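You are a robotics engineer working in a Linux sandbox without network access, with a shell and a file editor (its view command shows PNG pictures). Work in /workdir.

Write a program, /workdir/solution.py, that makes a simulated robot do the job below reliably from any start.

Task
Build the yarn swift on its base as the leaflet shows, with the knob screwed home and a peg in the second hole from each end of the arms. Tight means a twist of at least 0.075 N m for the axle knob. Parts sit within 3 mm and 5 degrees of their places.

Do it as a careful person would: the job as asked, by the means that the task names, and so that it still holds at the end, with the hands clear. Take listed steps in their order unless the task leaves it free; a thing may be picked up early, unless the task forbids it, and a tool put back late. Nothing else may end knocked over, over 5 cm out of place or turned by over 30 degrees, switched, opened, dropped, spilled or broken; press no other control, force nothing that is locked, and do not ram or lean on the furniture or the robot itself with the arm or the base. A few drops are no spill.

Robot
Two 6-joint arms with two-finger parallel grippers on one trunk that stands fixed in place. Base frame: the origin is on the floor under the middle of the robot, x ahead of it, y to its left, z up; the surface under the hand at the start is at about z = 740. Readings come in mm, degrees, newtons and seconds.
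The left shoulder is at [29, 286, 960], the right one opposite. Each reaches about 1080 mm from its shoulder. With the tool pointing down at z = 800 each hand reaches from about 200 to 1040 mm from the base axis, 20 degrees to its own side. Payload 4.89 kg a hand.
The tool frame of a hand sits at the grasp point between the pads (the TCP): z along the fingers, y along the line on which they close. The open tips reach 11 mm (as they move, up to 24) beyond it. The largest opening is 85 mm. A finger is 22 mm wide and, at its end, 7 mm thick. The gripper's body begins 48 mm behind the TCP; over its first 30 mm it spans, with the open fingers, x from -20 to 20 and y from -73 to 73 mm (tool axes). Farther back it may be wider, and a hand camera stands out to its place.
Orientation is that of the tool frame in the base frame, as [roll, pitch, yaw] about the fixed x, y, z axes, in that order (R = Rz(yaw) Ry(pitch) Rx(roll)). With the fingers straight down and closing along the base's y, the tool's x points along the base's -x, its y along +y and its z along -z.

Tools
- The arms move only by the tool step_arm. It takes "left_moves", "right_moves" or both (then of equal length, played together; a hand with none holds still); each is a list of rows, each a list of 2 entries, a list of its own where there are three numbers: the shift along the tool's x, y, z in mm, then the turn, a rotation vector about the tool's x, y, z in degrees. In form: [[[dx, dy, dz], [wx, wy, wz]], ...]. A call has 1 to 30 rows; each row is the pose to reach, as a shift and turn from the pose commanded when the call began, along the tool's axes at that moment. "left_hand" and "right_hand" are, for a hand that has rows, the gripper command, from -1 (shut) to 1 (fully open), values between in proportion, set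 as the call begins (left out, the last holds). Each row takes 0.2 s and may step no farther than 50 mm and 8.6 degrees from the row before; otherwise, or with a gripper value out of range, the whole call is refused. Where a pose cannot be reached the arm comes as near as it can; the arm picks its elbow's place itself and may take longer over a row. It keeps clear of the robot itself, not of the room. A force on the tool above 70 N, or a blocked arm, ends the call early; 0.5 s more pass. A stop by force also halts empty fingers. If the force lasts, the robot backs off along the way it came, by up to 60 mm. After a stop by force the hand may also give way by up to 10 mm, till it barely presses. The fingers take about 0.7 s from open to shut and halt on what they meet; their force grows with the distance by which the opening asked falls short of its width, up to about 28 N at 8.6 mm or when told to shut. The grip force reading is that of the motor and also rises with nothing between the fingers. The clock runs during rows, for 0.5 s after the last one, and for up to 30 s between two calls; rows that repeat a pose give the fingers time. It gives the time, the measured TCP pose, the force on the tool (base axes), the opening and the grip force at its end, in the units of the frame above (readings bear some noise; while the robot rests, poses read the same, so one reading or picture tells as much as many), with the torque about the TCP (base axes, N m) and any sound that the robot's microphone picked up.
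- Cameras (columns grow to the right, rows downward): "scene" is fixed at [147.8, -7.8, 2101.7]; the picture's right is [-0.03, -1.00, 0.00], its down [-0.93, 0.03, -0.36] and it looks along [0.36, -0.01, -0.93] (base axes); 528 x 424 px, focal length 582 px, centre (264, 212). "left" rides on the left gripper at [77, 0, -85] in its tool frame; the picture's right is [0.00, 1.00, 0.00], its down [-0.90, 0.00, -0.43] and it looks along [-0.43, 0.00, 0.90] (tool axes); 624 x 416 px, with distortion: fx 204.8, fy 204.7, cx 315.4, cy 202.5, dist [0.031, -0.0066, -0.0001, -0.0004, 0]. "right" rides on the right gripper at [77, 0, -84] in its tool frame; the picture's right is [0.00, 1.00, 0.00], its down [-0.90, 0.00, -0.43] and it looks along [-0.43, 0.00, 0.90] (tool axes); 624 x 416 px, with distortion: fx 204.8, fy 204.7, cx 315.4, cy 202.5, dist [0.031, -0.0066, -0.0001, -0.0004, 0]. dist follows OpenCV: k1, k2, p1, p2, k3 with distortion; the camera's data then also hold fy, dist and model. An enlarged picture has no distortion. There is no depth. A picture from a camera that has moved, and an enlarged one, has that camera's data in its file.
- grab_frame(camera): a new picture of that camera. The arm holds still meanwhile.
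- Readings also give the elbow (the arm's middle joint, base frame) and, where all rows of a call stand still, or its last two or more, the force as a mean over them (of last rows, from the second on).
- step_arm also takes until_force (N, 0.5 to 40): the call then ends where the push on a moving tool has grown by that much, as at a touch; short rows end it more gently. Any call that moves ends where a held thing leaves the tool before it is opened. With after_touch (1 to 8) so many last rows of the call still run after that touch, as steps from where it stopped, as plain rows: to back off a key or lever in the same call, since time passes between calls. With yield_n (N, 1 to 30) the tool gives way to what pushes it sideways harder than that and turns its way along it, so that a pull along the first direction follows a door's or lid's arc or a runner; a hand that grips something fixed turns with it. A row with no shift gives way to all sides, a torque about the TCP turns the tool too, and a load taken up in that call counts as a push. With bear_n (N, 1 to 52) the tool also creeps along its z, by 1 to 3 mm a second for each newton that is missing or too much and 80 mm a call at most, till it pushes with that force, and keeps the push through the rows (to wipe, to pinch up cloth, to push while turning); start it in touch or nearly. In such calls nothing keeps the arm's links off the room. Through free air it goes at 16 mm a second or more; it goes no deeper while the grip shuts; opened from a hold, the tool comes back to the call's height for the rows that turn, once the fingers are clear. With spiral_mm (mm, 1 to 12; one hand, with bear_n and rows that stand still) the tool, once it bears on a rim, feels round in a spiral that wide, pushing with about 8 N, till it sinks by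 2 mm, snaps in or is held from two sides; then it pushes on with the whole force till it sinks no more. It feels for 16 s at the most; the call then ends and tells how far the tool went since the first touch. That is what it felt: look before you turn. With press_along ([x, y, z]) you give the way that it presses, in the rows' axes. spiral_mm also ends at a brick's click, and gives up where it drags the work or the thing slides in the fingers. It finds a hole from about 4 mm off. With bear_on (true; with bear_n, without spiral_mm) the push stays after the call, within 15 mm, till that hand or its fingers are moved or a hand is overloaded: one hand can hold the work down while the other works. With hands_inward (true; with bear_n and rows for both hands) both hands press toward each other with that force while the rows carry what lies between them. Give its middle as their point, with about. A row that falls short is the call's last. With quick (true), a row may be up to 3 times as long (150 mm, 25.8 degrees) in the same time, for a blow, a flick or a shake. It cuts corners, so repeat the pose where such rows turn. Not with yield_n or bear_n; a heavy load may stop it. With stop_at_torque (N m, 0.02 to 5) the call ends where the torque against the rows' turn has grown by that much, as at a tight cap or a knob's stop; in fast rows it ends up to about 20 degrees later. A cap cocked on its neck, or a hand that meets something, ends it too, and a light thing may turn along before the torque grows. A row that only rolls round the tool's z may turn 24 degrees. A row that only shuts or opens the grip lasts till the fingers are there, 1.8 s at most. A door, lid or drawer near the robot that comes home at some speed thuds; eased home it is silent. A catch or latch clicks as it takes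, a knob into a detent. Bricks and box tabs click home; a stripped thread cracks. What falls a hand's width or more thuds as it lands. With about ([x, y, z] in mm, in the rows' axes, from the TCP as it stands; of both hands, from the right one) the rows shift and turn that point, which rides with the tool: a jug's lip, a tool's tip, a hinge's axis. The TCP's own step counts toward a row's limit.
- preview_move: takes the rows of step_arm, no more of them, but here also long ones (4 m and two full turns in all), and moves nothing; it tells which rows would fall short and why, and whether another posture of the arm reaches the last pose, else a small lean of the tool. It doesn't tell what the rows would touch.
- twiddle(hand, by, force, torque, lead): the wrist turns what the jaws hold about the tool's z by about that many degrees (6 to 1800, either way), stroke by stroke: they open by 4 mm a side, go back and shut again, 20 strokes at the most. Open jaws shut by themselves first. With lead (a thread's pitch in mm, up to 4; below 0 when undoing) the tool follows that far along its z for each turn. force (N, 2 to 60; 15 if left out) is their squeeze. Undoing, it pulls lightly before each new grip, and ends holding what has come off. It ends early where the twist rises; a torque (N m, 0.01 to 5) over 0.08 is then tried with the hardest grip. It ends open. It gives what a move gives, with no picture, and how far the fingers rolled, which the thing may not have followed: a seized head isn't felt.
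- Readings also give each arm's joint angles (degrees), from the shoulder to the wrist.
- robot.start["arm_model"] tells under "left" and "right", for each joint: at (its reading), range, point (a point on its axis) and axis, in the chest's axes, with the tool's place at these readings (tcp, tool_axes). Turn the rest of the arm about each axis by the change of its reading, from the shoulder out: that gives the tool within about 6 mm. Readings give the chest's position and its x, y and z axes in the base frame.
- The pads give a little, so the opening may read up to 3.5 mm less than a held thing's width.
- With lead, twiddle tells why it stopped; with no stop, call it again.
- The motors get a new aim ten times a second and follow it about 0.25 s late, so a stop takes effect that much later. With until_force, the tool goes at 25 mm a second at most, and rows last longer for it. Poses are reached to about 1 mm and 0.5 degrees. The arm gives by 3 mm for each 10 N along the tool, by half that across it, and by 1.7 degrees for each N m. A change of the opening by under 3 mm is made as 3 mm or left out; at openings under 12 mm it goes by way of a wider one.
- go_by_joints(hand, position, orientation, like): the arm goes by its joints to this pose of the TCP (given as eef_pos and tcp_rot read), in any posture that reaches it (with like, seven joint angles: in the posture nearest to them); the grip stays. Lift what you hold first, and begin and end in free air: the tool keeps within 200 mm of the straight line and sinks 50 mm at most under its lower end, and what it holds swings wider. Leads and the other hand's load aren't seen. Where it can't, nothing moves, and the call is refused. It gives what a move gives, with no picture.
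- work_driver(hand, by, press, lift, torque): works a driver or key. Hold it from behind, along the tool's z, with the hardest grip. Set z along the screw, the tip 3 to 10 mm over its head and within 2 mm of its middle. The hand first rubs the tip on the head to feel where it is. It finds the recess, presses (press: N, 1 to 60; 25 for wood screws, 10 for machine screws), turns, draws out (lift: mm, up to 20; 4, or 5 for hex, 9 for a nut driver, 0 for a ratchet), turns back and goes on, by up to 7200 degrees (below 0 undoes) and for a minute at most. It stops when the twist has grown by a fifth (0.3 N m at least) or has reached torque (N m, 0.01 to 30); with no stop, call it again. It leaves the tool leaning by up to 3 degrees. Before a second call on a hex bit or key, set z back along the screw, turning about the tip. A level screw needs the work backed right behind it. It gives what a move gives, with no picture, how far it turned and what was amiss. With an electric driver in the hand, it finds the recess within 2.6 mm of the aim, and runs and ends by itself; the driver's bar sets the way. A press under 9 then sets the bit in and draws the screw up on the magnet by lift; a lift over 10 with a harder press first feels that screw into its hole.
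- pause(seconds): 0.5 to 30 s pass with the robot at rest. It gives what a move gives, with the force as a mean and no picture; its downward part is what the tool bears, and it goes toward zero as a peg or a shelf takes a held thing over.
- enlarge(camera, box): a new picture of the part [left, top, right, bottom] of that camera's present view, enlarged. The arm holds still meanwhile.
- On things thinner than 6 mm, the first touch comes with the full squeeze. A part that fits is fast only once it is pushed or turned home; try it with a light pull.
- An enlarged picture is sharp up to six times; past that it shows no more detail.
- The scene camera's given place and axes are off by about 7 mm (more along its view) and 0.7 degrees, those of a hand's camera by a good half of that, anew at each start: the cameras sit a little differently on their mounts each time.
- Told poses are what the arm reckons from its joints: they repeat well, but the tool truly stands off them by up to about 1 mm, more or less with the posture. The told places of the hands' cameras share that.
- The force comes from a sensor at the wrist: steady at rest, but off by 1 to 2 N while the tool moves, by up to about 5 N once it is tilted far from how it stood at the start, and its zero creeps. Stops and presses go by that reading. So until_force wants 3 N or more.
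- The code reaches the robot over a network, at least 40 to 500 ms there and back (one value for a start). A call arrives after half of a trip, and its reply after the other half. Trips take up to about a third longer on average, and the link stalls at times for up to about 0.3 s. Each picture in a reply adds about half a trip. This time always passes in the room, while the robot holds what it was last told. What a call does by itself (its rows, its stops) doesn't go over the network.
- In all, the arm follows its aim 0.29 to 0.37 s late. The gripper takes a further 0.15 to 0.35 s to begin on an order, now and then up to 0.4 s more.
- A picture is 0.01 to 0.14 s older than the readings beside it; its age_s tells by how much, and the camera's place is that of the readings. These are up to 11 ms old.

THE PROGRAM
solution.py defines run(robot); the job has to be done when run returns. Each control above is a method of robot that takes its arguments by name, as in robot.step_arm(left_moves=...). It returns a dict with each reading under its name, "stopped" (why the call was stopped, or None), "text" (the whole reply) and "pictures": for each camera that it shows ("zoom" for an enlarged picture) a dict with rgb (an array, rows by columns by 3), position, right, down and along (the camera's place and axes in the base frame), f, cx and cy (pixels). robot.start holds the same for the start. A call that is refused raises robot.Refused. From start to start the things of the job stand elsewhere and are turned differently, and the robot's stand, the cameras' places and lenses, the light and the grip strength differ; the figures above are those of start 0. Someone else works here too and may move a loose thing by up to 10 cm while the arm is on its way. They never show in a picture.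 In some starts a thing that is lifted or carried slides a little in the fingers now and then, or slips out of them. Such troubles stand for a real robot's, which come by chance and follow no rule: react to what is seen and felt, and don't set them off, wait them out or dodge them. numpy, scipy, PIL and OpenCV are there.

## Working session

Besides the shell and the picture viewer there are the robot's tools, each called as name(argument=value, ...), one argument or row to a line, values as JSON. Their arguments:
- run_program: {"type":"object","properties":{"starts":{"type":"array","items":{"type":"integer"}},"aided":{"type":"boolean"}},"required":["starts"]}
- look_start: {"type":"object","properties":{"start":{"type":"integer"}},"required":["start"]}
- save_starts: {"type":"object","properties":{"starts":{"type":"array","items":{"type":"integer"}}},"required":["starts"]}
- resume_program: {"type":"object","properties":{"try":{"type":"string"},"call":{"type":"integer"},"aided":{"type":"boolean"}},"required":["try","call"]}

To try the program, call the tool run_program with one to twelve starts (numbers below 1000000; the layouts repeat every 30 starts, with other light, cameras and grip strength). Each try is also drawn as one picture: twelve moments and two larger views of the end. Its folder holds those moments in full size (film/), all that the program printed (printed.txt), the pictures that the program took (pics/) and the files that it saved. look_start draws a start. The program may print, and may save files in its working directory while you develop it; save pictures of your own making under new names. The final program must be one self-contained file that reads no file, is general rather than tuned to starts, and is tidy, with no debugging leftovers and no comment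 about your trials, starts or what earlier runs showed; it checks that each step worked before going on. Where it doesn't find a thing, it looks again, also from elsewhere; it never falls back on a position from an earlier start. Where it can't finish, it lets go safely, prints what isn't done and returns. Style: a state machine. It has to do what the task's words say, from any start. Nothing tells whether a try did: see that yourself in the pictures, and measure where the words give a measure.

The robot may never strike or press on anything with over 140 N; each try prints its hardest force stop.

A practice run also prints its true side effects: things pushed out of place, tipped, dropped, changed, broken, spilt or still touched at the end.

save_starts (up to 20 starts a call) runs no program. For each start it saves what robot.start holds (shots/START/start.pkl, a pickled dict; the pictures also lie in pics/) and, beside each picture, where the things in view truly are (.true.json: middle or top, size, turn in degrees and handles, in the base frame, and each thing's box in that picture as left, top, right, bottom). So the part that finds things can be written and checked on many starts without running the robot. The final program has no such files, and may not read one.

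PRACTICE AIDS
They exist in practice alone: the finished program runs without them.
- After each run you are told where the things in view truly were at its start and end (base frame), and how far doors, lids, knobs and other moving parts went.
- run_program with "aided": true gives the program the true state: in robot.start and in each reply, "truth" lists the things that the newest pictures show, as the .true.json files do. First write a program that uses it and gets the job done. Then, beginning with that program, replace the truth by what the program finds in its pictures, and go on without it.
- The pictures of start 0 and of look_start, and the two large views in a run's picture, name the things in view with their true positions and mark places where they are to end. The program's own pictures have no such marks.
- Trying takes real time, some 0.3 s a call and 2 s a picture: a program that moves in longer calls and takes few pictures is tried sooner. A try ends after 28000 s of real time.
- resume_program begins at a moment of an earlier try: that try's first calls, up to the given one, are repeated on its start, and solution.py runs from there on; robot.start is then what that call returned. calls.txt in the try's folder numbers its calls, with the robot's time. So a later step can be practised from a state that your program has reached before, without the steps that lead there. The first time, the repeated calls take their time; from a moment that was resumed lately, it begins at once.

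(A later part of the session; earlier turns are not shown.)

```bash
cd /workdir && cat src/c_find.py src/d_hand.py
```

```text
# ---------------------------------------------------------------- finding things

TABLE = 740.0
# Hues, as log ratios of red to green and of green to blue, and how widely they scatter.
COLOURS = {"base": (0.29, 0.22, 0.12), "foot": (0.31, 0.24, 0.12), "hub": (0.31, 0.24, 0.12), "arm": (0.18, 0.34, 0.11),
           "knob": (0.29, 1.05, 0.28), "peg": (0.52, 0.58, 0.14), "rest": (0.02, 0.05, 0.09),
           "arm tray": (0.14, 0.3, 0.12), "fittings tray": (0.14, 0.3, 0.12), "leaflet": (0.06, 0.08, 0.12)}

UPRIGHT, OVERTURNED, ON_SIDE, LYING, LEANING = np.eye(3), turn(X, 180), turn(X, 90), turn(Y, 90), turn(Y, -60)
# The ways a thing can lie, each with the turn after which it looks the same again (0: any turn).
USUAL_LIES = {"base": [(UPRIGHT, 180)], "foot": [(UPRIGHT, 180)], "hub": [(UPRIGHT, 0)], "knob": [(UPRIGHT, 0)],
              "arm": [(UPRIGHT, 180), (OVERTURNED, 180)], "peg": [], "rest": [(UPRIGHT, 0)],
              "arm tray": [(UPRIGHT, 180)], "fittings tray": [(UPRIGHT, 360)]}
ROLLED = [(turn(X, angle), 360) for angle in (45, 90, 135)]
FALLEN_LIES = {"foot": [(OVERTURNED, 180), *ROLLED], "hub": [(LYING, 180)], "arm": ROLLED,
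               "knob": [(OVERTURNED, 0), (turn(Y, 50), 360), (LYING, 360)], "peg": [(LYING, 360)], "rest": [(LYING, 180)]}


def likeness(rgb, kind, cast):
    """How much each colour is like that of the kind, from 0 to 1; the brighter channels may be clipped."""
    red, green, blue = np.moveaxis(np.log(rgb + 10), -1, 0)
    warm, yellow = (float(part) for part in COLOURS[kind][:2] + cast)
    white = float(np.log(265))
    level = np.minimum(blue, white + 0.35 - warm - yellow)
    due_green, due_red = np.minimum(level + yellow, white), np.minimum(level + yellow + warm, white)
    miss = (red - green - due_red + due_green) ** 2 + (green - blue - due_green + level) ** 2
    return np.exp(-0.5 * miss / COLOURS[kind][2] ** 2)


def surface_colours(view, kind, pose, others=()):
    """The colours that a view shows where a supposed thing is."""
    skin = SHAPES[kind].skin
    points = pose(skin[::1 + len(skin) // 300] * 0.93)
    pixels = view.project(points[view.shows(points, others)])
    return view.sample(view.rgb, pixels[None])[0] if len(pixels) else np.zeros((0, 3))


def colour_match(views, kind, pose, others):
    """The share of a supposed thing's visible surface that has its colour."""
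    matches = [likeness(surface_colours(view, kind, pose, others), kind, view.cast) for view in views]
    return float(np.concatenate([[0], *matches]).mean())


def colour_cast(views, kind, pose):
    """How far the hue that the views give to a known thing is off its true one."""
    levels = np.log(np.concatenate([surface_colours(view, kind, pose) for view in views]) + 10)
    return np.median(-np.diff(levels), axis=0) - COLOURS[kind][:2]


class Template:
    """What a thing shows from straight above: edge points with their normals, and points of its face."""

    def __init__(self, shape, lie):
        eye = lie.T @ (3000 * Z)
        points, tangents = shape.outline(eye)
        seen = ~shape.hides(eye, points + 2.5 * unit(eye), -0.3)
        points, tangents = points[seen] @ lie.T, tangents[seen] @ lie.T
        level = np.abs(tangents[:, 2]) < 0.9
        pick = np.random.default_rng(0).permutation(np.flatnonzero(level))[:90]
        self.points, self.normals = points[pick] * FLAT, np.degrees(np.arctan2(tangents[pick, 0], -tangents[pick, 1]))
        self.height = float(np.median(points[pick, 2]))
        self.depth = -float((shape.skin @ lie.T)[:, 2].min())
        self.radius = float(np.linalg.norm(self.points, axis=1).max())
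        spots = np.random.default_rng(0).uniform(self.points.min(axis=0), self.points.max(axis=0), (200, 3)) - 200 * Z
        self.face = spots[shape.hides(eye, spots * [0.93, 0.93, 1] @ lie, -2.5)][:24] * FLAT * 0.9


class Plan:
    """A picture redrawn as the view from straight above of the level plane at a height."""

    PITCH, CELLS, BINS = 2.5, 400, 8

    @classmethod
    def corner_for(cls, view, height):
        sight = view.ray(view.centre)
        middle = view.camera.p + sight * min((height - view.camera.p[2]) / min(sight[2], -0.1), 450)
        return middle * FLAT - FLAT * cls.PITCH * cls.CELLS / 2 + height * Z

    @classmethod
    def redraw(cls, view, corner, fineness):
        lens = np.array([[view.f, 0, view.centre[0]], [0, view.f, view.centre[1]], [0, 0, 1]])
        pitch = cls.PITCH / fineness
        warp = lens @ view.camera.R.T @ np.column_stack([pitch * X, pitch * Y, corner - view.camera.p])
        return cv2.warpPerspective(view.rgb, warp, (fineness * cls.CELLS,) * 2, flags=cv2.INTER_LINEAR | cv2.WARP_INVERSE_MAP)

    @classmethod
    def peaks(cls, scores, corner, least, count):
        """The highest peaks of a map of scores, as (point, cell)."""
        cells = zip(*np.nonzero((scores == cv2.dilate(scores, np.ones((11, 11)))) & (scores > least)))
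        return [(corner + cls.PITCH * np.array([column, row, 0]), (row, column))
                for row, column in sorted(cells, key=lambda cell: -scores[cell])[:count]]

    def __init__(self, view, height, kind):
        self.corner = self.corner_for(view, height)
        rgb = self.redraw(view, self.corner, 2)
        tone = cv2.GaussianBlur(np.log(rgb + 40), (0, 0), 0.7)
        dx, dy = cv2.Sobel(tone, -1, 1, 0) / 8, cv2.Sobel(tone, -1, 0, 1) / 8
        xx, xy, yy = (np.einsum("ijk,ijk->ij", a, b) for a, b in ((dx, dx), (dx, dy), (dy, dy)))
        energy = xx + yy + 1e-9
        strength = energy / (energy + 0.03 ** 2)
        self.edges = []
        for k in range(self.BINS):
            c, s = map(float, heading(180 * k / self.BINS)[:2])
            share = (c * c * xx + 2 * c * s * xy + s * s * yy) / energy
            self.edges.append(np.ascontiguousarray(cv2.dilate(strength * (share * share) ** 2, np.ones((3, 3)))[::2, ::2]))
        self.colour = likeness(rgb[::2, ::2], kind, view.cast)

    def gather(self, layers, points):
        """For every cell: the mean of the layers at the given offsets from it."""
        n = self.CELLS
        total = np.zeros((n, n), np.float32)
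        for layer, (x, y) in zip(layers, np.rint(points[:, :2] / self.PITCH).astype(int)):
            total[max(-y, 0):n - max(y, 0), max(-x, 0):n - max(x, 0)] += layer[max(y, 0):n + min(y, 0), max(x, 0):n + min(x, 0)]
        return total / len(points)

    def matches(self, template, period, count):
        """The best places for the template, as (point, yaw)."""
        best, yaws = np.zeros((2, self.CELLS, self.CELLS), np.float32)
        for yaw in np.arange(0, max(period, 1), min(np.degrees(5 / template.radius), 12)):
            R = turn(Z, yaw).T
            bins = np.rint((template.normals + yaw) * self.BINS / 180).astype(int) % self.BINS
            score = self.gather([self.edges[k] for k in bins], template.points @ R)
            score *= 0.3 + 0.7 * self.gather(itertools.repeat(self.colour), template.face @ R)
            yaws[score > best] = yaw
            best = np.maximum(best, score)
        return [(point, yaws[cell]) for point, cell in self.peaks(best, self.corner, 0.22, count)]


def guesses(view, kind, lies, floor, count):
    """Poses in which a thing of the kind may lie in the view, on a floor of about that height."""
    for lie, period in lies:
        template = Template(SHAPES[kind], lie)
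        plan = Plan(view, floor + template.depth + template.height, kind)
        for point, yaw in plan.matches(template, period, count):
            yield Pose(point - template.height * Z, turn(Z, yaw) @ lie)


def standing_pegs(views, floor):
    """Poses in which pegs may stand in holes at that height: plumb lines that have their colour all the way up."""
    corner = Plan.corner_for(views[0], floor + 39)
    votes = np.mean([likeness(Plan.redraw(view, corner + z * Z, 1), "peg", view.cast)
                     for view in views for z in np.linspace(-36, 52, 9)], axis=0)
    return [Pose(point) for point, _ in Plan.peaks(cv2.GaussianBlur(votes, (0, 0), 1.5), corner, 0.25, 8)]


# ---------------------------------------------------------------- the hands

class Trouble(Exception):
    """A step did not go as planned."""


class NoWay(Trouble):
    """The hand cannot get where it is wanted, and has not set out."""


class Hand:
    """One arm with its gripper and camera. aim is the pose last commanded, pose the one measured."""

    ARM_SPAN, ARM_OFFSET, WRIST, TOOL, GIRTH = 817.0, 134.0, 100.0, 242.0, 70.0
    OPEN = 85.0

    def __init__(self, robot, name):
        start = robot.start
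        self.robot, self.name, self.side = robot, name, 1 if name == "left" else -1
        chest = Pose(start["chest position"], np.transpose(start["chest axes"]))
        self.shoulder = chest(start["arm_model"][name]["point"][0])
        self.home = Pose([430, 520 * self.side, 1070], tool_down(0))
        self.mount, self.cast = Pose(), np.zeros(2)
        self.load = self.hold = None
        self.read(start)
        self.aim = self.pose
        picture = start["pictures"][name]
        self.eye = self.pose.inv() @ camera_pose(picture)
        self.f, self.centre, self.size = picture["f"], np.array([picture["cx"], picture["cy"]]), np.array(picture["rgb"].shape[1::-1])

    def read(self, reply):
        R = Rotation.from_euler("xyz", reply[self.name + "_tcp_rot"], degrees=True).as_matrix()
        self.pose = Pose(reply[self.name + "_eef_pos"], R)
        self.opening = float(np.clip(reply[self.name + "_opening"], 0, self.OPEN))
        self.force = np.array(reply[self.name + "_ft_force"], float)
        return reply

    def wrist_joints(self, p, z):
        """For a tool at p pointing along z: the three joints of the wrist, from the hand to the forearm."""
        last = p - self.TOOL * z
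        span = last - self.shoulder
        pan = bearing(span) + self.side * np.degrees(np.arcsin(self.ARM_OFFSET / max(norm(span[:2]), self.ARM_OFFSET)))
        across = heading(pan + 90)
        middle = last - self.WRIST * unit(np.cross(z, across))
        return last, middle, middle + self.side * self.ARM_OFFSET * across

    def wrist(self, tool):
        """Points along the middle of the wrist's links."""
        last, middle, first = self.wrist_joints(tool.p, tool.axis)
        return np.concatenate([np.linspace(last, middle, 4), np.linspace(middle, first, 7)])

    def wrist_axes(self, p, z):
        """For a tool at p pointing along z: the reach left in the arm, and the tool's x and y at zero roll."""
        last, middle, first = self.wrist_joints(p, z)
        x = unit(middle - last)
        return self.ARM_SPAN - norm(first - self.shoulder), x, np.cross(z, x)

    def posture(self, pose):
        """The reach left in the arm and the roll of the last joint."""
        slack, x, y = self.wrist_axes(pose.p, pose.axis)
        return slack, bearing([pose.R[:, 0] @ x, pose.R[:, 0] @ y])

    def reaches(self, pose, spare):
        slack, roll = self.posture(pose)
        return slack > spare and abs(roll) < 172 - spare / 3

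    def within_reach(self, pose):
        """The pose, lowered as far as the arm needs to reach it."""
        while self.posture(pose)[0] < 2 and pose.p[2] > TABLE:
            pose = pose.moved(-4 * Z)
        return pose

    def rolled(self, p, z, roll):
        _, x, y = self.wrist_axes(p, z)
        return Pose(p, np.column_stack([x, y, z]) @ turn(Z, roll))

    def way(self, a, b):
        """Poses from a to b on a straight line, rolling the way that the last joint allows."""
        rolls = self.posture(a)[1], self.posture(b)[1]
        count = max(norm(b.p - a.p) / 38, (abs(rolls[1] - rolls[0]) + angle_between(a.axis, b.axis)) / 7)
        return [self.rolled(a.p + t * (b.p - a.p), unit(a.axis + t * (b.axis - a.axis)), rolls[0] + t * (rolls[1] - rolls[0]))
                for t in np.linspace(0, 1, int(count) + 2)]

    def follow(self, poses, step=40.0, opening=None, **options):
        """Moves through the poses. Returns why the move was stopped, or None."""
        path = [self.aim]
        for pose in poses:
            last = path[-1]
            shift, spin = pose.p - last.p, turn_of(pose.R @ last.R.T)
            count = int(max(norm(shift) / step, norm(spin) / 8.3)) + 1
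            path += [Pose(last.p + t * shift, turn(spin, t) @ last.R) for t in np.arange(1, count + 1) / count]
        if opening is not None:
            options[self.name + "_hand"] = float(np.clip(2 * opening / self.OPEN - 1, -1, 1))
        path, stopped = path[1:], None
        while path and not stopped:
            rows = list(itertools.takewhile(lambda pose: norm(turn_of(self.aim.R.T @ pose.R)) < 160, path[:30]))
            path = path[len(rows):]
            options[self.name + "_moves"] = [[self.aim.local(p.p).tolist(), turn_of(self.aim.R.T @ p.R).tolist()] for p in rows]
            stopped = self.read(self.robot.step_arm(**options))["stopped"]
            self.aim = self.pose if stopped or "bear_n" in options else rows[-1]
        return stopped

    def move(self, poses, step=40.0, opening=None):
        """Moves through free air, and lets the measured pose correct the reckoning of the aim."""
        stopped = self.follow([*poses, poses[-1], poses[-1]], step, opening)
        if stopped:
            raise Trouble(f"the {self.name} hand was stopped: {stopped}")
        shift, spin = self.pose.p - self.aim.p, turn_of(self.pose.R @ self.aim.R.T)
        trust = 1.0 if norm(shift) > 4 or norm(spin) > 1.5 else 0.35
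        self.aim = Pose(self.aim.p + trust * shift, turn(spin, trust) @ self.aim.R)

    def settle_at(self, goal):
        """Goes to a pose as exactly as the joints allow. They stick in small moves, so each try takes a run-up."""
        aim = goal
        for _ in range(3):
            if self.follow([aim.moved(6 * Z + 5 * self.side * Y), aim.moved(6 * Z), aim, aim], 10):
                raise Trouble(f"the {self.name} hand was stopped over its goal")
            miss = goal.p - self.pose.p
            if norm(miss[:2]) < 0.35:
                break
            aim = aim.moved(miss)

    def set_opening(self, opening):
        self.follow([self.aim] * 2, opening=opening)
        before = np.inf
        while abs(self.opening - before) > 0.3:
            before = self.opening
            self.read(self.robot.pause(seconds=0.5))

    def shut(self, width):
        self.set_opening(0)
        if abs(self.opening - width) > 4:
            raise Trouble(f"the fingers shut to {self.opening:.0f} mm on a part of {width} mm")

    def take(self, part, width):
        self.shut(width)
        self.load, self.hold = part, self.pose.inv() @ part.pose
        self.hold.p[1] = 0

    def let_go(self):
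        """Opens the fingers, unless they are shut on nothing, and draws the hand back."""
        self.load = None
        if self.opening > 3:
            self.set_opening(min(max(self.opening + 16, 30), self.OPEN))
        self.move([self.aim.moved(-45 * self.aim.axis)], 15)

    def pixels(self, tool, points):
        q = (tool @ self.eye @ self.mount).local(points)
        return self.f * q[:, :2] / np.maximum(q[:, 2:], 20) + self.centre

    def sees(self, tool, points):
        """The share of the points that the camera has in view, past the fingers and the load, with the tool at a pose."""
        pixels, eye = self.pixels(tool, points), tool(self.eye.p)
        seen = ((pixels > 0) & (pixels < self.size)).all(axis=1)
        for shape, pose in ((gripper_shape(round(self.opening), False), tool), (self.load.shape, tool @ self.hold)):
            seen &= ~shape.hides(pose.local(eye), pose.local(points), 3.0)
        return float(seen.mean())

    def photo(self, points=None):
        """A picture, enlarged to the given points if there are any."""
        if points is None:
            picture = self.robot.grab_frame(camera=self.name)["pictures"][self.name]
        else:
            pixels = np.clip(self.pixels(self.pose, points), 0, self.size)
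            low, high = pixels.min(axis=0), pixels.max(axis=0)
            half = self.size / 2 * np.clip(((high - low + 30) / self.size).max(), 0.22, 0.95)
            middle = np.clip((low + high) / 2, half, self.size - half)
            box = [int(edge) for edge in (*(middle - half), *(middle + half))]
            picture = self.robot.enlarge(camera=self.name, box=box)["pictures"]["zoom"]
        self.pose = camera_pose(picture) @ self.eye.inv()
        view = View(picture, self.pose, self.opening, self.mount, self.cast)
        if self.load:
            view.blockers.append((self.load.shape, self.pose @ self.hold, 2.0))
        return view

    def viewpoint(self, point, distance, lean, roll, aside):
        """The pose from which the camera has the point above the fingers, aside degrees off its middle,
        with the tool leaning outward by lean."""
        z = turn(np.cross(unit((point - self.shoulder) * FLAT), Z), lean) @ -Z
        R = self.rolled(point - 100 * z, z, roll).R
        sight = self.eye.R @ unit(np.array([np.tan(np.radians(aside)), -0.21, 1]))
        return Pose(point - R @ (distance * sight + self.eye.p), R)
```

```bash
cd /workdir && cat src/e_world.py
```

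```text
# ---------------------------------------------------------------- the table and what is on it

COUNTS = {"foot": 1, "arm": 2, "hub": 1, "knob": 1, "peg": 4, "rest": 4, "arm tray": 1, "fittings tray": 1}
TRAY_LOADS = {"arm tray": ("foot", "arm"), "fittings tray": ("hub", "knob", "peg", "rest")}
RACK = 28.0
BARS = ("base", "foot", "arm")
ARM_MIDDLE = lap_bar(44, 32, 20, 33, 1, [(0, 4.5, 1)])


@functools.lru_cache(64)
def placed_skin(shape, pose):
    skin = pose(shape.skin)
    return skin, skin.min(axis=0), skin.max(axis=0)


class Thing:
    def __init__(self, kind, pose):
        self.kind, self.shape, self.pose = kind, SHAPES[kind], pose
        self.inspected = False

    @property
    def skin(self):
        return placed_skin(self.shape, self.pose)[0]


def overlap(a, b):
    """How deep two things reach into each other."""
    return -min(a.shape.distance(a.pose.local(b.skin)).min(), b.shape.distance(b.pose.local(a.skin)).min())


def equivalents(kind, pose):
    """The poses in which a thing of the kind fills the same space."""
    if kind in BARS:
        return [pose, Pose(pose.p, pose.R @ turn(Z, 180))]
    axes = [pose.axis] + [-pose.axis] * (kind in ("hub", "rest"))
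    level = turn(Z, bearing(pose.axis))
    return [Pose(pose.p, swing(Z, axis) @ level @ turn(Z, yaw)) for axis in axes if axis[2] > -0.7 or len(axes) == 1
            for yaw in range(0, 360, 15)]


def levelled(pose):
    """The pose with its steepest axis made plumb."""
    axis = pose.R[:, np.abs(pose.R[2]).argmax()]
    return Pose(pose.p, swing(axis, Z * np.sign(axis[2])) @ pose.R)


def tipped(thing):
    """A thing's supposed pose, that pose tipped a little to each side, and for a fallen peg end for end."""
    pose = thing.pose
    along = unit(pose.R[:, 0] * FLAT) if thing.kind in BARS else heading(bearing(pose.axis))
    tips = ((along, 14), (np.cross(Z, along), 3)) if thing.kind in BARS else ((along, 20), (np.cross(Z, along), 20))
    poses = [pose] + [Pose(pose.p, turn(axis, side * angle) @ pose.R) for axis, angle in tips for side in (-1, 1)]
    if thing.kind == "peg" and pose.axis[2] < 0.9:
        poses += [pose @ Pose(z * Z, R) for z in (-15, 0, 15) for R in (UPRIGHT, OVERTURNED)]
    return poses


def fit_resting(views, kind, guess, reach, others=()):
    """Fits a thing that rests somewhere: level, unless the views speak for a tilt."""
    shape = SHAPES[kind]
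    fit = fit_pose(views, shape, guess, [reach] * 3 + [8, 8, 6], reach, others)
    if angle_between(fit.pose.R[2], levelled(fit.pose).R[2]) < 9:
        level = fit_pose(views, shape, levelled(fit.pose), [3, 3, 3, 0.2, 0.2, 3], 2.5, others)
        fit = level if level.score > fit.score - 0.025 else fit
    return fit


def fit_either_way_up(views, guess, reach, others=()):
    """Fits an arm; only its middle tells which way the notch opens."""
    fits = [fit_resting(views, "arm", pose, reach, others) for pose in (guess, guess @ Pose(R=OVERTURNED))]
    return max(fits, key=lambda fit: fit.score + fit_pose(views, ARM_MIDDLE, fit.pose, [0.2] * 6, 1.0, others).score)


def fit_thing(views, kind, guess, reach, others=()):
    return fit_either_way_up(views, guess, reach, others) if kind == "arm" else fit_resting(views, kind, guess, reach, others)


class Grip:
    """A way to hold a part: the tool's pose in the part's frame, the part's width and how much it is disliked."""

    def __init__(self, tool, width, cost=0.0):
        self.tool, self.width, self.cost = tool, width, cost


def tip_grip(point, width, cost, tilt, edge, face=UPRIGHT, depth=0.0):
    """The grip that has the point between the finger tips, by edge off their middle and by depth behind their end."""
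    R = tool_down(0, tilt)
    return Grip(Pose(R=face.T) @ Pose(np.array(point) - R @ [edge, 0, finger_reach(width) - depth], R), width, cost)


def bar_grips(width, height, depth, offset):
    """On any face, beside the middle, so that the axle passes the palm; best with the bore on the camera's side."""
    return [tip_grip([side * x, 0, high / 2 - depth + shallow + abs(tilt) / 12], wide,
                     (x - offset) / 20 + (side < 0) * 0.6 + abs(tilt) / 25 + shallow / 2, tilt, -6 * np.sign(tilt), face)
            for face, wide, high in ((UPRIGHT, width, height), (OVERTURNED, width, height), (ON_SIDE, height, width))
            for side in (1, -1) for x in (offset, offset + 15, offset + 35) for tilt, shallow in ((0, 0), (-20, 0), (20, 0), (0, 7))]


def round_grips(width, z, tilts, lying):
    """At the height z from above; a part that lies on its side, slantwise or straight down at the heights in lying."""
    return ([tip_grip([0, 0, z + abs(tilt) / 12], width, cost, tilt, -6 * np.sign(tilt)) for tilt, cost in tilts]
            + [tip_grip([0, 0, lying[0]], width, abs(tilt) / 15, tilt, 4 * np.sign(tilt)) for tilt in (-45, 45, -135, 135)]
            + [tip_grip([0, 0, z], width, 5, tilt, 0, depth=4.5) for tilt in (-90, 90) for z in lying])


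GRIPS = {
    "foot": bar_grips(45, 24, 18, 42),
    "arm": bar_grips(32, 20, 16, 40),
    "hub": round_grips(48, -4.5, [(0, 0), (-25, 0.8)], [-6]),
    "knob": round_grips(32, -4, [(0, 0)], [-3]),
    "peg": round_grips(14, 30, [(0, 0), (-20, 0.6), (-35, 1.0), (-48, 1.4)], [30, 0, -15, 15, -32, 45])
    + [tip_grip([0, 0, -50], 8, 6, tilt, 0, depth=4.5) for tilt in (-90, 90)],
    "rest": round_grips(38, -4, [(30, 0), (-30, 0.3), (42, 0.6), (-42, 0.9)], [-4]),
}


class World:
    """The things found so far, and the room that they leave to the hands."""

    def __init__(self):
        self.things, self.table = [], TABLE

    def of_kind(self, kind):
        return [thing for thing in self.things if thing.kind == kind]

    def near(self, point, *but):
        """Shapes and poses of the things that may hide something at the point."""
        return [(t.shape, t.pose) for t in self.things if t not in but and (norm(t.pose.p - point) < 330 or t.kind == "leaflet")]

    def gap(self, points, but=(), girth=0.0):
        """The least room around balls at the points. The table and the trays may be passed closer than other things."""
        least = 4 * (points[:, 2].min() - girth - self.table)
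        for thing in self.things:
            if thing not in but:
                _, low, high = placed_skin(thing.shape, thing.pose)
                close = ((points > low - girth - 30) & (points < high + girth + 30)).all(axis=1)
                if close.any():
                    distance = thing.shape.distance(thing.pose.local(points[close])).min() - girth
                    least = min(least, distance * 4 if "tray" in thing.kind else distance - 6 * (thing.kind == "leaflet"))
        return least

    def covered(self, part):
        """Whether a bar lies or hangs over the part."""
        points = np.concatenate([part.skin + rise * Z for rise in (35, 50, 65, 80)])
        bars = [thing for thing in self.things if thing.kind in ("foot", "arm") and thing is not part]
        return any(bar.shape.distance(bar.pose.local(points)).min() < 7 for bar in bars)

    def room(self, hand, tool):
        """The least room around the hand, its wrist and its load with the tool at a pose."""
        points = tool(gripper_shape(round(hand.opening)).skin)
        if hand.load:
            points = np.concatenate([points, (tool @ hand.hold)(hand.load.shape.skin)])
        return min(self.gap(points, [hand.load]), self.gap(hand.wrist(tool), [hand.load], hand.GIRTH))

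    def stand(self, hand, poses, grip, part, rise=60.0, margin=14.0):
        """For a part at any of the poses: the best place for the tool, as (cost, tool, opening around the part).
        The arm must reach it, and the place that much higher, with a margin."""
        ranked = []
        for pose in poses:
            tool = pose @ grip.tool
            lean = angle_between(tool.axis, -Z)
            if lean < 66 - 0.7 * margin and hand.reaches(tool, margin) and hand.reaches(tool.moved(rise * Z), margin):
                slack, roll = hand.posture(tool.moved(rise * Z))
                ranked.append(((roll / 160) ** 2 + lean / 60 + max(0, 50 - slack) / 30, tool))
        best = (np.inf, None, None)
        for cost, tool in sorted(ranked, key=lambda option: option[0]):
            for spare, penalty in ((18, 0), (9, 0.8)):
                if cost + penalty < best[0]:
                    opening = min(round(grip.width + spare), 85) if grip.width else 0
                    points = np.concatenate([tool(gripper_shape(opening).skin), tool(gripper_shape(round(grip.width)).skin),
                                             tool.moved(-40 * tool.axis)(gripper_shape(opening).skin),
                                             tool.moved(-45 * tool.axis + 30 * Z)(gripper_shape(opening).skin)])
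                    gap = min(self.gap(points, [part]), self.gap(hand.wrist(tool), [part], hand.GIRTH))
                    total = cost + penalty + max(0, 9 - gap) / 4
                    if gap > margin / 9 and total < best[0]:
                        best = (total, tool, opening)
        return best

    def fingertips(self, hand, thing, point, yaws, tilt=0.0):
        """The best place for the tool with its shut finger tips at a point on or beside the thing, or None."""
        poses = [Pose(point, turn(Z, yaw)) for yaw in yaws]
        return self.stand(hand, poses, tip_grip([0, 0, 0], 0, 0, tilt, -11 * np.sign(tilt)), thing, 45)[1]

    def pushes(self, part):
        """Ways to push a part, as (heading, start of the finger tips, their shift, the part after it), roomiest first.
        A round part is pushed through its middle; a long one slantwise at an end, which swings that end out."""
        pose, skin = part.pose, part.skin
        ways = [(angle, 0, 0) for angle in range(0, 360, 30)]
        if part.kind in (*BARS, "peg"):
            along = bearing(pose.axis if part.kind == "peg" else pose.R[:, 0])
            ways = [(along + end, side * veer, side * aside) for end in (0, 180) for side in (-1, 1) for veer, aside in ((50, 20), (28, -9))]
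        pushes = []
        for (angle, veer, aside), height in itertools.product(ways, (5.5, 13.5)):
            lever, shift = heading(angle) * ((skin - pose.p) @ heading(angle)).min(), 46 * heading(angle + veer)
            spin = 0.75 * np.cross(lever, shift) / (lever @ lever)
            after = Thing(part.kind, Pose(pose.p + shift - np.cross(spin, lever), turn(spin, np.degrees(1)) @ pose.R))
            start = (pose.p + lever - 19 * heading(angle + aside)) * FLAT + (skin[:, 2].min() + height) * Z
            if start[2] < skin[:, 2].max() - 5:
                pushes.append((angle, start, shift, after))
        return sorted(pushes, key=lambda push: -self.gap(push[3].skin + 5 * Z, [part]))

    def push(self, hands, part, loose):
        """A (hand, tool, shift, the part after it) by which the finger tips push a part to where it can be taken, or None.
        Other loose parts may be pushed along."""
        fallback = None
        for (angle, start, shift, after), hand in itertools.product(self.pushes(part), hands):
            tool = self.fingertips(hand, part, start, angle + np.arange(0, 360, 90))
            if tool and self.gap(tool.moved(shift)(gripper_shape(0).skin), loose) > 2 and hand.reaches(tool.moved(shift + 45 * Z), 5):
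                fallback = fallback or (hand, tool, shift, after)
                if any(self.stand(hand, equivalents(part.kind, after.pose), grip, part)[1] for grip in GRIPS[part.kind]):
                    return hand, tool, shift, after
        return fallback

    def free_spots(self, part, lie, near):
        """Poses in which the part could be laid down between the trays' far ends and off their rims, nearest first."""
        trays = [thing for thing in self.things if "tray" in thing.kind]
        corners = np.concatenate([thing.skin for thing in trays + self.of_kind("base")])
        low, high = corners.min(axis=0), corners.max(axis=0)
        height = self.table + 8 - (part.shape.skin @ lie.T)[:, 2].min()
        places = [np.array([x, y, height]) for x in np.arange(low[0], high[0], 35) for y in np.arange(low[1], high[1], 35)]
        for place in sorted(places, key=lambda place: norm(place - near)):
            for yaw in (0,) if lie is UPRIGHT and part.kind not in BARS else (0, 90, 180, 270):
                pose = Pose(place, turn(Z, yaw) @ lie)
                skin = pose(part.shape.skin)
                rims = [(np.abs(tray.pose.local(skin)) - tray.shape.boxes[0][1])[:, :2].max(axis=1) for tray in trays]
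                if (skin.min(axis=0) > low)[:2].all() and all(np.abs(rim).min() > 24 for rim in rims):
                    if self.gap(np.concatenate([skin + rise * Z for rise in (10, 50, 90)]), [part]) > 27:
                        yield pose

    def detect(self, views, kind, lies, floor):
        """Things of the kind that the views show on a floor of that height over the table, as (quality, thing)."""
        poses = [pose for view in views for pose in guesses(view, kind, lies, self.table + floor, COUNTS[kind] + 2)]
        if kind == "peg":
            poses += standing_pegs(views, self.table + max(floor, RACK))
        found = []
        for n, guess in enumerate(poses):
            if any(norm(guess.p - pose.p) < 4 and norm(turn_of(guess.R @ pose.R.T)) < 4 for pose in poses[:n]):
                continue
            others = self.near(guess.p)
            fit = fit_thing(views, kind, guess, 5, others)
            colour = colour_match(views, kind, fit.pose, others)
            quality = fit.score * (1 + colour) / 2
            if quality > 0.33 and colour > 0.35 and fit.points > 30:
                thing = Thing(kind, fit.pose)
                found.append((quality + self.load_share(thing), thing))
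        return found

    def find_leaflet(self, views, behind):
        """Takes in the leaflet, which faces the robot from near that point, so that the hands keep off it."""
        fits = [fit_pose(views, SHAPES["leaflet"], guess, [12, 12, 0.3, 0.2, 0.2, 4], 8) for view in views
                for guess in guesses(view, "leaflet", [(turn(Z, -35) @ LEANING, 70)], self.table - 3, 12)
                if norm(guess.p - behind) < 150]
        fit = max(fits, key=lambda fit: fit.score ** 2 * fit.points, default=None)
        if fit and fit.score > 0.5:
            self.things.append(Thing("leaflet", fit.pose))

    def load_share(self, tray):
        """For a tray: the share of the parts that belong on it that lie on it."""
        parts = [thing for thing in self.things if thing.kind in TRAY_LOADS.get(tray.kind, ())]
        return sum(tray.shape.hides(2000 * Z, tray.pose.local([part.pose.p - 200 * Z]), 0)[0] for part in parts) / max(len(parts), 1)

    def allows(self, thing):
        """Whether a thing can be where it is supposed: held up, and in the way of no other."""
        rivals = [other for other in self.things if "tray" in other.kind or "tray" not in thing.kind]
        lowest = thing.skin[:, 2].min() - self.table
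        held_up = -5 < lowest < 18 or lowest > 0 and any(overlap(thing, other) > -6 for other in rivals)
        return held_up and not any(self.clash(thing, other) for other in rivals)

    @staticmethod
    def clash(a, b):
        kinds = {a.kind, b.kind}
        if a.kind == b.kind and norm((a.pose.p - b.pose.p) * (FLAT if a.kind == "peg" else 1)) < 12:
            return True
        if b.kind == "base" and norm((a.pose.p - b.pose.p)[:2]) < 4:
            return a.kind == "foot" and abs(wrap(a.pose.yaw - b.pose.yaw, 180)) < 20 and a.pose.p[2] < b.pose.p[2] + 12
        if "peg" in kinds and kinds & {"arm", "rest", "fittings tray"} and min(abs(a.pose.axis[2]), abs(b.pose.axis[2])) > 0.95:
            return False
        return overlap(a, b) > (2.5 if "tray" in a.kind else 4.5)

    def missing(self):
        return [kind for kind, count in COUNTS.items() if "tray" not in kind and len(self.of_kind(kind)) < count]

    def take_stock(self, view_sets):
        """Looks through sets of views for the things as they are laid out, and takes in the best of each kind."""
        for kind, count in COUNTS.items():
            found = [item for views in view_sets for item in self.detect(views, kind, USUAL_LIES[kind], 6 * ("tray" not in kind))]
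            for _, thing in sorted(found, key=lambda item: -item[0]):
                if len(self.of_kind(kind)) < count and self.allows(thing):
                    self.things.append(thing)

    def suspects(self, views, kind):
        """Where the views suggest a thing of the kind, however it lies and on whatever, best first."""
        found = [item for floor in (4, 24, 79) for item in self.detect(views, kind, USUAL_LIES[kind] + FALLEN_LIES[kind], floor)]
        things = [thing for _, thing in sorted(found, key=lambda item: -item[0]) if self.allows(thing)]
        return [thing for n, thing in enumerate(things) if all(norm(thing.pose.p - other.pose.p) > 3 for other in things[:n])]
```

```bash
cd /workdir && head -c 22000 src/f_job.py
```

```text
# ---------------------------------------------------------------- the job

STEPS = ([("cross foot", "foot"), ("hub", "hub"), ("lower arm", "arm"), ("upper arm", "arm"), ("knob", "knob")]
         + [(f"peg {n}", "peg") for n in range(1, 5)] + [(f"yarn rest {n}", "rest") for n in range(1, 5)])
FOOT, HUB, LOWER_ARM, UPPER_ARM, KNOB, FIRST_PEG, FIRST_REST, DONE = 0, 1, 2, 3, 4, 5, 9, 13
ARM_ANGLE = 45.0
PEG_HOLE = ARM_HOLES[-2]
KNOB_TWIST, KNOB_PITCH, KNOB_TRAVEL = 0.12, 1.25, 9.0
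HOLD_DOWN = 12.0
MOST_ROUNDS = 24
SEEN, CLEARLY_SEEN = 0.42, 0.54
GUIDE_SPREAD = {"base": [3, 3, 1.5, 0.2, 0.2, 2], "arm": [3, 3, 1.5, 0.7, 0.7, 2], "peg": [3, 3, 1, 1.5, 1.5, 1]}


class Job:
    """The state machine. Each state is a method that returns the next one."""

    def __init__(self, robot):
        self.robot = robot
        self.hands = [Hand(robot, "left"), Hand(robot, "right")]
        self.hand = self.hands[0]
        self.world = World()
        self.helper = self.base = self.part = self.grip = self.tool = self.swivel = self.shove = None
        self.built, self.holes = {}, []
        self.surveyed = self.relay = False
        self.rounds = collections.Counter()

    def run(self):
        state = self.survey
        while state:
            self.rounds[self.step, state.__name__] += 1
            if self.rounds[self.step, state.__name__] > MOST_ROUNDS and state != self.give_up:
                state = self.give_up
            try:
                state = state()
            except (Trouble, self.robot.Refused) as trouble:
                print(f"{self.step_name}: {trouble}")
                state = self.recover if state != self.give_up else None

    @property
    def step(self):
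        return next(step for step in range(DONE + 1) if step not in self.built)

    @property
    def step_name(self):
        return STEPS[self.step][0] if self.step < DONE else "last look"

    # ------------------------------------------------------------ moving and looking

    @property
    def other_hand(self):
        return self.hands[self.hand is self.hands[0]]

    def use(self, hand):
        if hand is not self.hand:
            self.travel(self.hand.home)
            self.hand = hand

    def dismiss_helper(self):
        helper, self.helper = self.helper, None
        if helper:
            helper.aim = helper.pose
            helper.let_go()
            self.travel(helper.home, hand=helper)

    def nearest_hand(self, point):
        return min(self.hands, key=lambda hand: norm(point - hand.shoulder))

    def travel(self, goal, opening=None, hand=None):
        """Takes a hand, usually the working one, to the goal, as high over the things on the way as is needed."""
        hand = hand or self.hand
        start = hand.aim
        best = (-np.inf, None)
        for height in np.arange(min(start.p[2], goal.p[2], 1139), 1140, 15):
            way = hand.way(*(pose.moved(max(height - pose.p[2], 0) * Z) for pose in (start, goal)))
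            way = [hand.within_reach(pose) for pose in way] if best[1] else way
            room = min(self.world.room(hand, pose) for pose in way)
            if room > best[0]:
                best = (room, way)
            if room > 14:
                break
        if best[0] < 2:
            raise NoWay("there is no free way for the hand")
        way = best[1]
        rise = [way[0]] * 2 if way[0].p[2] > start.p[2] + 1 else []
        sink = [way[-1]] * 2 if way[-1].p[2] > goal.p[2] + 1 else []
        hand.move([*rise, *way[1:-1], *sink, goal], opening=opening)

    def touch(self, hand, tool):
        """Sets the shut finger tips down on what lies under them with the tool at about that pose."""
        self.travel(tool.moved(25 * Z), 0, hand)
        hand.set_opening(0)
        if not hand.follow([tool.moved(-12 * Z)], 1.5, until_force=4):
            raise Trouble("the finger tips feel nothing")

    def view_from(self, point, distance, asides=(-16, 16), rolls=(0, 45, -45, 90, -90, 135, -135), leans=(0, 18, 36)):
        """Poses with a view of the point that the working hand can take."""
        hand = self.hand
        now = hand.posture(hand.aim)[1]
        for farther, lean, roll in itertools.product((0, 50, 110, 180), leans, sorted(rolls, key=lambda r: abs(r - now))):
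            poses = [hand.viewpoint(point, distance + farther, lean, roll, aside) for aside in asides]
            if all(hand.reaches(pose, 12) and self.world.room(hand, pose) > 20 for pose in poses):
                return sorted(poses, key=lambda pose: norm(pose.p - hand.aim.p))
        return []

    def look(self, poses, points):
        views = []
        for pose in poses:
            self.travel(pose)
            views.append(self.hand.photo(points))
        if not views:
            raise NoWay("there is no place to look from")
        return views

    def look_at(self, thing):
        skin = thing.skin - thing.pose.p
        return self.look(self.view_from(thing.pose.p, 165 + 0.3 * norm(np.ptp(skin, axis=0))), thing.pose.p + 1.15 * skin)

    def look_around(self, place, points=None):
        """Two views from high over a place, of the table round it or enlarged to the points."""
        place = place * FLAT + (self.world.table + 20) * Z
        corners = place + np.array([[x, y, 0] for x in (-210, 210) for y in (-210, 210)])
        return self.look(self.view_from(place, 350, (-12, 12), rolls=(0,)), corners if points is None else points)

    def refit(self, thing, views, spread=None, reach=4.0, guesses=(), least=SEEN):
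        """Measures a thing anew in the views, within a spread if it is known how it rests. Tells whether it is there."""
        others = self.world.near(thing.pose.p, thing, self.hand.load)
        fits = [fit_thing(views, thing.kind, guess, reach, others) if spread is None else
                fit_pose(views, thing.shape, guess, spread, reach, others) for guess in guesses or [thing.pose]]
        fit = max(fits, key=lambda fit: fit.score * (fit.points > 20))
        if fit.score < least or fit.points <= 20:
            return False
        axle = self.base.pose.p
        angle = bearing(fit.pose.p - axle) - bearing(thing.pose.p - axle) if thing.kind == "peg" else fit.pose.yaw - thing.pose.yaw
        shift = self.about_axle(angle).moved((fit.pose.p - axle) * (thing is self.base))
        for rider in self.riders(thing):
            rider.pose = shift @ rider.pose
        thing.pose = fit.pose
        return True

    def refit_built(self, thing, views):
        return self.refit(thing, views, GUIDE_SPREAD[thing.kind], guesses=[levelled(thing.pose)])

    @property
    def rotor(self):
        """The built parts that turn about the axle."""
        return [part for part in self.built.values() if part.kind in ("arm", "peg", "rest")]

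    def riders(self, thing):
        """The built parts that move when the thing does."""
        if thing is self.base:
            return list(self.built.values())
        return self.rotor if thing in self.rotor and thing.kind != "rest" else []

    def about_axle(self, angle):
        return Pose(self.base.pose.p, turn(Z, angle)) @ Pose(-self.base.pose.p)

    def find_again(self, thing, views, floor, period):
        """Measures a built bar that may have moved far; of headings that look alike it keeps the nearest."""
        found = [Pose(guess.p, turn(Z, wrap(guess.yaw - thing.pose.yaw, period)) @ levelled(thing.pose).R)
                 for guess in guesses(views[0], thing.kind, [(UPRIGHT, 180)], self.world.table + floor, 3)]
        if thing is not self.base:
            found = [Pose(thing.pose.p, pose.R) for pose in found]
        found += [self.about_axle(angle) @ levelled(thing.pose) for angle in (0, -6, 6, -12, 12, -18, 18)]
        spread = np.array(GUIDE_SPREAD[thing.kind]) * [2, 2, 1, 1, 1, 1]
        return self.refit(thing, views, spread, 6, found) and self.refit_built(thing, views)

    def measure_hold(self):
        """Measures where the load sits in the fingers; it may have slid."""
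        hand, shape = self.hand, self.hand.load.shape
        near = shape.skin[np.linalg.norm(hand.hold(shape.skin), axis=1) < 125]
        view = hand.photo((hand.pose @ hand.hold)(1.25 * near))
        view.blockers.pop()
        pads = hand.pose @ Pose((finger_reach(hand.opening) - 10) * Z)
        believed = hand.pose @ hand.hold
        steady = fit_pose([view], shape, believed, [0.4, 1, 0.5, 0.4, 0.4, 0.4], 2.0, frame=pads)
        sideways, spread = (0, -7, 7), [5, 1.5, 5, 1, 8, 1]
        if hand.load.kind == "peg":
            # Its outline hardly tells how far a peg is from the camera, so it keeps its place across the pads.
            pads, sideways, spread = Pose(pads.p, believed.R), (0,), [0.4, 1, 6, 1, 8, 1]
            pads.R = swing(hand.pose.axis, -believed.axis) @ hand.pose.R
        slides = [pads @ Pose([x, 0, z], turn(Y, pitch)) for x in sideways for z in (0, -5, 5, 10) for pitch in (0, -7, 7)]
        slid = max((fit_pose([view], shape, slide @ pads.inv() @ believed, spread, 4.0, frame=slide) for slide in slides),
                   key=lambda fit: fit.score)
        doubt = 0.025 + 0.004 * norm(slid.pose(believed.local(pads.p)) - pads.p)
        fit = slid if slid.score > steady.score + doubt else steady
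        if fit.score < SEEN:
            raise Trouble("the part is not seen where it should be in the fingers")
        hand.hold = hand.pose.inv() @ fit.pose

    # ------------------------------------------------------------ where the parts go

    def seat(self, step):
        """The pose in which the part of a step ends, the thing that guides it there, and how far it slides on that."""
        base = Pose(self.base.pose(70 * Z) * FLAT + (self.world.table + 12) * Z, turn(Z, self.base.pose.yaw))
        if step >= FIRST_REST:
            peg = self.built[step - 4]
            return Pose(peg.pose(-32 * Z) * FLAT + base(74 * Z) * Z, peg.pose.R), peg, 95
        if step >= FIRST_PEG:
            arm, x = self.holes[step - FIRST_PEG]
            return Pose(arm.pose(x * X) * FLAT + base(106 * Z) * Z), arm, 17
        if step == UPPER_ARM:
            return Pose(base(57 * Z), turn(Z, self.built[LOWER_ARM].pose.yaw + 90) @ OVERTURNED), self.base, 33
        height, yaw, slide = {FOOT: (0, 90, 92), HUB: (29.5, 0, 68), LOWER_ARM: (57, ARM_ANGLE, 33), KNOB: (78, 0, 12)}[step]
        return base @ Pose(height * Z, turn(Z, yaw)), self.base, slide

    def loose(self, *kinds):
        return [thing for thing in self.world.things if thing.kind in kinds and thing not in self.built.values()]

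    def neighbours(self, part):
        """The loose parts within a finger's reach of a part, nearest first."""
        return sorted((other for other in self.loose(*GRIPS) if overlap(part, other) > -22), key=lambda other: -overlap(part, other))

    def forget(self, parts):
        self.world.things = [thing for thing in self.world.things if thing not in parts]

    def plan(self, hands, parts):
        """The best (hand, part, grip) to take one of the parts straight to the present step's seat, or None."""
        seat, _, slide = self.seat(self.step)
        kind = parts[0].kind
        parts = [part for part in parts if not self.world.covered(part)]
        least, best = np.inf, None
        for hand, grip in itertools.product(hands, GRIPS[kind][:1] if kind == "knob" else GRIPS[kind]):
            if parts and grip.cost < least:
                put = grip.cost + self.world.stand(hand, equivalents(kind, seat), grip, parts[0], slide + 22)[0]
                for part in parts:
                    cost = put + norm(part.pose.p - hand.shoulder) / 300
                    if cost < least:
                        cost += self.world.stand(hand, equivalents(kind, part.pose), grip, part)[0]
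                        if cost < least:
                            least, best = cost, (hand, part, grip)
        return best

    def wrong_face(self, part, tool):
        """Whether a bar is held by another face than the one that ends on top; tool is in the bar's frame."""
        return part.kind in BARS and tool.axis[2] * (-1 if self.step == UPPER_ARM else 1) > -0.5

    def plan_relay(self, hands, part):
        """A (hand, part, grip) to take a part to the other hand, or to a spot from which it is easier to go on, or None."""
        if self.world.covered(part):
            return None
        options = [(grip.cost + self.world.stand(hand, equivalents(part.kind, part.pose), grip, part)[0], hand, grip)
                   for hand in hands for grip in GRIPS[part.kind]]
        for cost, hand, grip in sorted(options, key=lambda option: option[0])[:8]:
            if cost < np.inf and (self.wrong_face(part, grip.tool) or self.relay_spot(hand, part, grip, 14)):
                return hand, part, grip
        return None

    def relay_spot(self, hand, part, grip, margin):
        """A pose of the tool that lays the part down where a hand can take it to its seat, or at least set it upright."""
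        seat, before = self.seat(self.step)[0], part.pose
        upright = [] if part.kind == "peg" else [OVERTURNED if self.step == UPPER_ARM else UPRIGHT]
        near = (seat.p + before.p) / 2
        try:
            for lie in upright + [LYING] * (part.kind not in BARS):
                for part.pose in itertools.islice(self.world.free_spots(part, lie, near), 80):
                    tool = self.world.stand(hand, equivalents(part.kind, part.pose), grip, part, 120, margin)[1]
                    if tool and (self.can_right(part) if upright and lie is LYING else self.plan(self.hands, [part])):
                        return tool
            return None
        finally:
            part.pose = before

    def can_right(self, part):
        """Whether a hand can take a part that lies on its side slantwise from its top."""
        return any(self.world.stand(hand, equivalents(part.kind, part.pose), grip, part, margin=20)[1]
                   for hand in self.hands for grip in GRIPS[part.kind] if grip.tool.axis[2] < -0.5)

    def tool_at_seat(self):
        """Where the tool is when the load, as it is held, is seated; close to the pose chosen before, if there is one."""
        hand = self.hand
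        seat, _, slide = self.seat(self.step)
        grip, poses = Grip(hand.hold.inv(), self.grip.width), equivalents(self.part.kind, seat)
        if self.tool is None:
            return self.world.stand(hand, poses, grip, self.part, slide + 20, margin=3)[1]
        return min((pose @ grip.tool for pose in poses), key=lambda tool: norm(turn_of(tool.R @ self.tool.R.T)))

    # ------------------------------------------------------------ states: taking stock

    def survey(self):
        """Finds the base and the leaflet behind it, and calibrates both cameras on the base."""
        left, right = self.hands
        self.use(left)
        self.travel(right.home, Hand.OPEN, right)
        self.find_base()
        behind = self.base.pose.p + 220 * X
        self.world.find_leaflet(self.look_around(behind - 70 * X, behind + [[-90, -330, 0], [90, 330, 0]]), behind)
        self.use(right)
        if not self.calibrate(self.base):
            raise Trouble("the second camera does not see the base")
        self.surveyed = True
        return self.take_stock

    def take_stock(self):
        """Looks over the table on either side of the base for the loose parts, as if none were known."""
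        view_sets = []
        for hand in reversed(self.hands):
            self.use(hand)
            view_sets.append(self.look_around(self.base.pose.p + 320 * hand.side * Y))
        self.forget(self.loose(*GRIPS))
        self.world.take_stock(view_sets)
        return self.choose

    def find_base(self):
        for x, y in ((700, 0), (600, 0), (820, 0), (700, 250), (700, -200)):
            views = self.look(self.view_from(np.array([x, y, TABLE]), 380, (0,), rolls=(0,)), None)
            fits = [fit_pose(views, SHAPES["base"], guess, [8, 8, 8, 1, 1, 4], 6)
                    for guess in guesses(views[0], "base", USUAL_LIES["base"], TABLE, 3)]
            for fit in sorted(fits, key=lambda fit: -fit.score)[:2]:
                self.base = Thing("base", fit.pose)
                self.world.things = [self.base]
                if fit.score > 0.35 and self.calibrate(self.base):
                    return
        raise Trouble("the base is not found")

    def calibrate(self, base):
        """Fits the working hand's camera mount, and with it the base, to views from several sides, far and near.
        The height of the base, which views tell badly, is felt."""
        hand, middle = self.hand, base.pose(20 * Z)
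        end = min((-80 * X + 12 * Z, 80 * X + 12 * Z), key=lambda point: norm(base.pose(point) - hand.shoulder))
        stations = ((middle, 270, (-80, -50), (0, 18, 36)), (middle, 400, (0,), (0, 18)), (middle, 270, (80, 50), (0, 18, 36)),
                    (middle, 270, (0,), (30, 42)), (base.pose(end), 165, (0,), (0, 18)))
        views = self.look([pose for point, distance, rolls, leans in stations
                           for pose in self.view_from(point, distance, (0,), rolls, leans)], base.skin)
        for reach in (14, 7):
            hand.mount.p, hand.mount.R = np.zeros(3), np.eye(3)
            fit = fit_pose(views, base.shape, base.pose, [12, 12, 3, 0.3, 0.3, 5], reach, calibrate=True)
            if fit.score > 0.52 and len(views) > 2:
                break
        else:
            return False
        base.pose = fit.pose
        self.touch(hand, hand.rolled(base.pose(end) + finger_reach(0) * Z, -Z, 0))
        self.world.table = hand.pose.p[2] - finger_reach(0) - 24
        hand.move([hand.aim.moved(30 * Z)], 10)
        felt = Pose(base.pose.p * FLAT + (self.world.table + 12) * Z, base.pose.R)
        base.pose = fit_pose(views, base.shape, felt, [12, 12, 0.01, 0.3, 0.3, 5], 7, calibrate=True).pose
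        hand.cast = colour_cast(views, "base", base.pose)
        return True

    def measure_swift(self):
        """Measures the swift anew from above: the base may have been moved, and the arms turned. Tells whether it is seen."""
        views = self.look_around(self.base.pose.p)
        return self.find_again(self.base, views, 0, 90 if self.built else 180) and all(
            self.find_again(self.built[step], views, 59, 90 if UPPER_ARM in self.built else 180)
            for step in (UPPER_ARM, LOWER_ARM) if step in self.built)

    def remeasure(self):
        if not self.measure_swift():
            raise Trouble("the swift is not seen as it was built")
        if self.hand.load:
            return self.align
        return self.review if self.step == DONE else self.choose

    def search(self):
        """Looks for a missing part, first where it was last known to be, then all over the table."""
        kind = self.world.missing()[0]
        last = (self.part or self.base).pose.p
        if self.rotor:
            self.measure_swift()
        places = [self.base.pose.p + [x, y, 0] for x in (30, -150) for y in (0, -280, 280, -540, 540)]
        for place in [last, *sorted(places, key=lambda place: norm(place - last))]:
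            self.use(self.nearest_hand(place))
            for thing in self.world.suspects(self.look_around(place), kind)[:4]:
                if self.borne_out(thing, place):
                    self.world.things.append(thing)
                    return self.choose
        return self.take_stock if self.rounds[self.step, "take_stock"] < 2 else self.give_up

    def borne_out(self, thing, place):
        """Whether what the wide views from over a place suggest also shows in enlarged views, and then from close by."""
        def shows_in(views):
            return self.refit(thing, views, guesses=tipped(thing), least=CLEARLY_SEEN) and self.world.allows(thing)

        try:
            return shows_in(self.look_around(place, thing.pose(1.3 * thing.shape.skin))) and shows_in(self.look_at(thing))
        except NoWay:
            return False

    # ------------------------------------------------------------ states: fetching a part

    def choose(self):
        """Picks the part and the hand for the next step."""
        if self.step == DONE:
            return self.remeasure
        if self.world.missing():
            return self.search
        if self.step >= FIRST_PEG and not self.holes:
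            self.holes = sorted(((self.built[n], x) for n in (LOWER_ARM, UPPER_ARM) for x in (-PEG_HOLE, PEG_HOLE)),
                                key=lambda hole: -norm(hole[0].pose(hole[1] * X) - self.hands[1].shoulder))
        parts = self.loose(STEPS[self.step][1])
        plan = self.plan(self.hands, parts)
        for part in parts:
            if plan is None and not part.inspected:
                plan = (self.nearest_hand(part.pose.p), part, None)
        for part in parts:
            plan = plan or self.plan_relay(self.hands, part)
        if plan is None:
            return self.free_part(parts)
        hand, self.part, self.grip = plan
        self.use(hand)
        return self.inspect

    def free_part(self, parts):
        """The state that makes room round one of the parts: it turns the arms off it, or pushes it or a neighbour away."""
        swivels = (25, -25, 45, -45) if self.rotor else ()
        for self.part, self.swivel in itertools.product(parts, swivels):
            with self.arms_turned():
                if self.plan(self.hands, [self.part]) or self.plan_relay(self.hands, self.part):
                    return self.turn_arms
        neighbours = [other for other in self.neighbours(parts[0]) if other not in parts and other.pose.p[2] < self.world.table + 35]
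        for self.part, self.swivel in itertools.product(parts + neighbours, (0, *swivels)):
            hands = sorted(self.hands, key=lambda hand: norm(self.part.pose.p - hand.shoulder))
            with self.arms_turned():
                self.shove = self.world.push(hands, self.part, self.loose(*GRIPS))
            if self.shove:
                return self.tu
```

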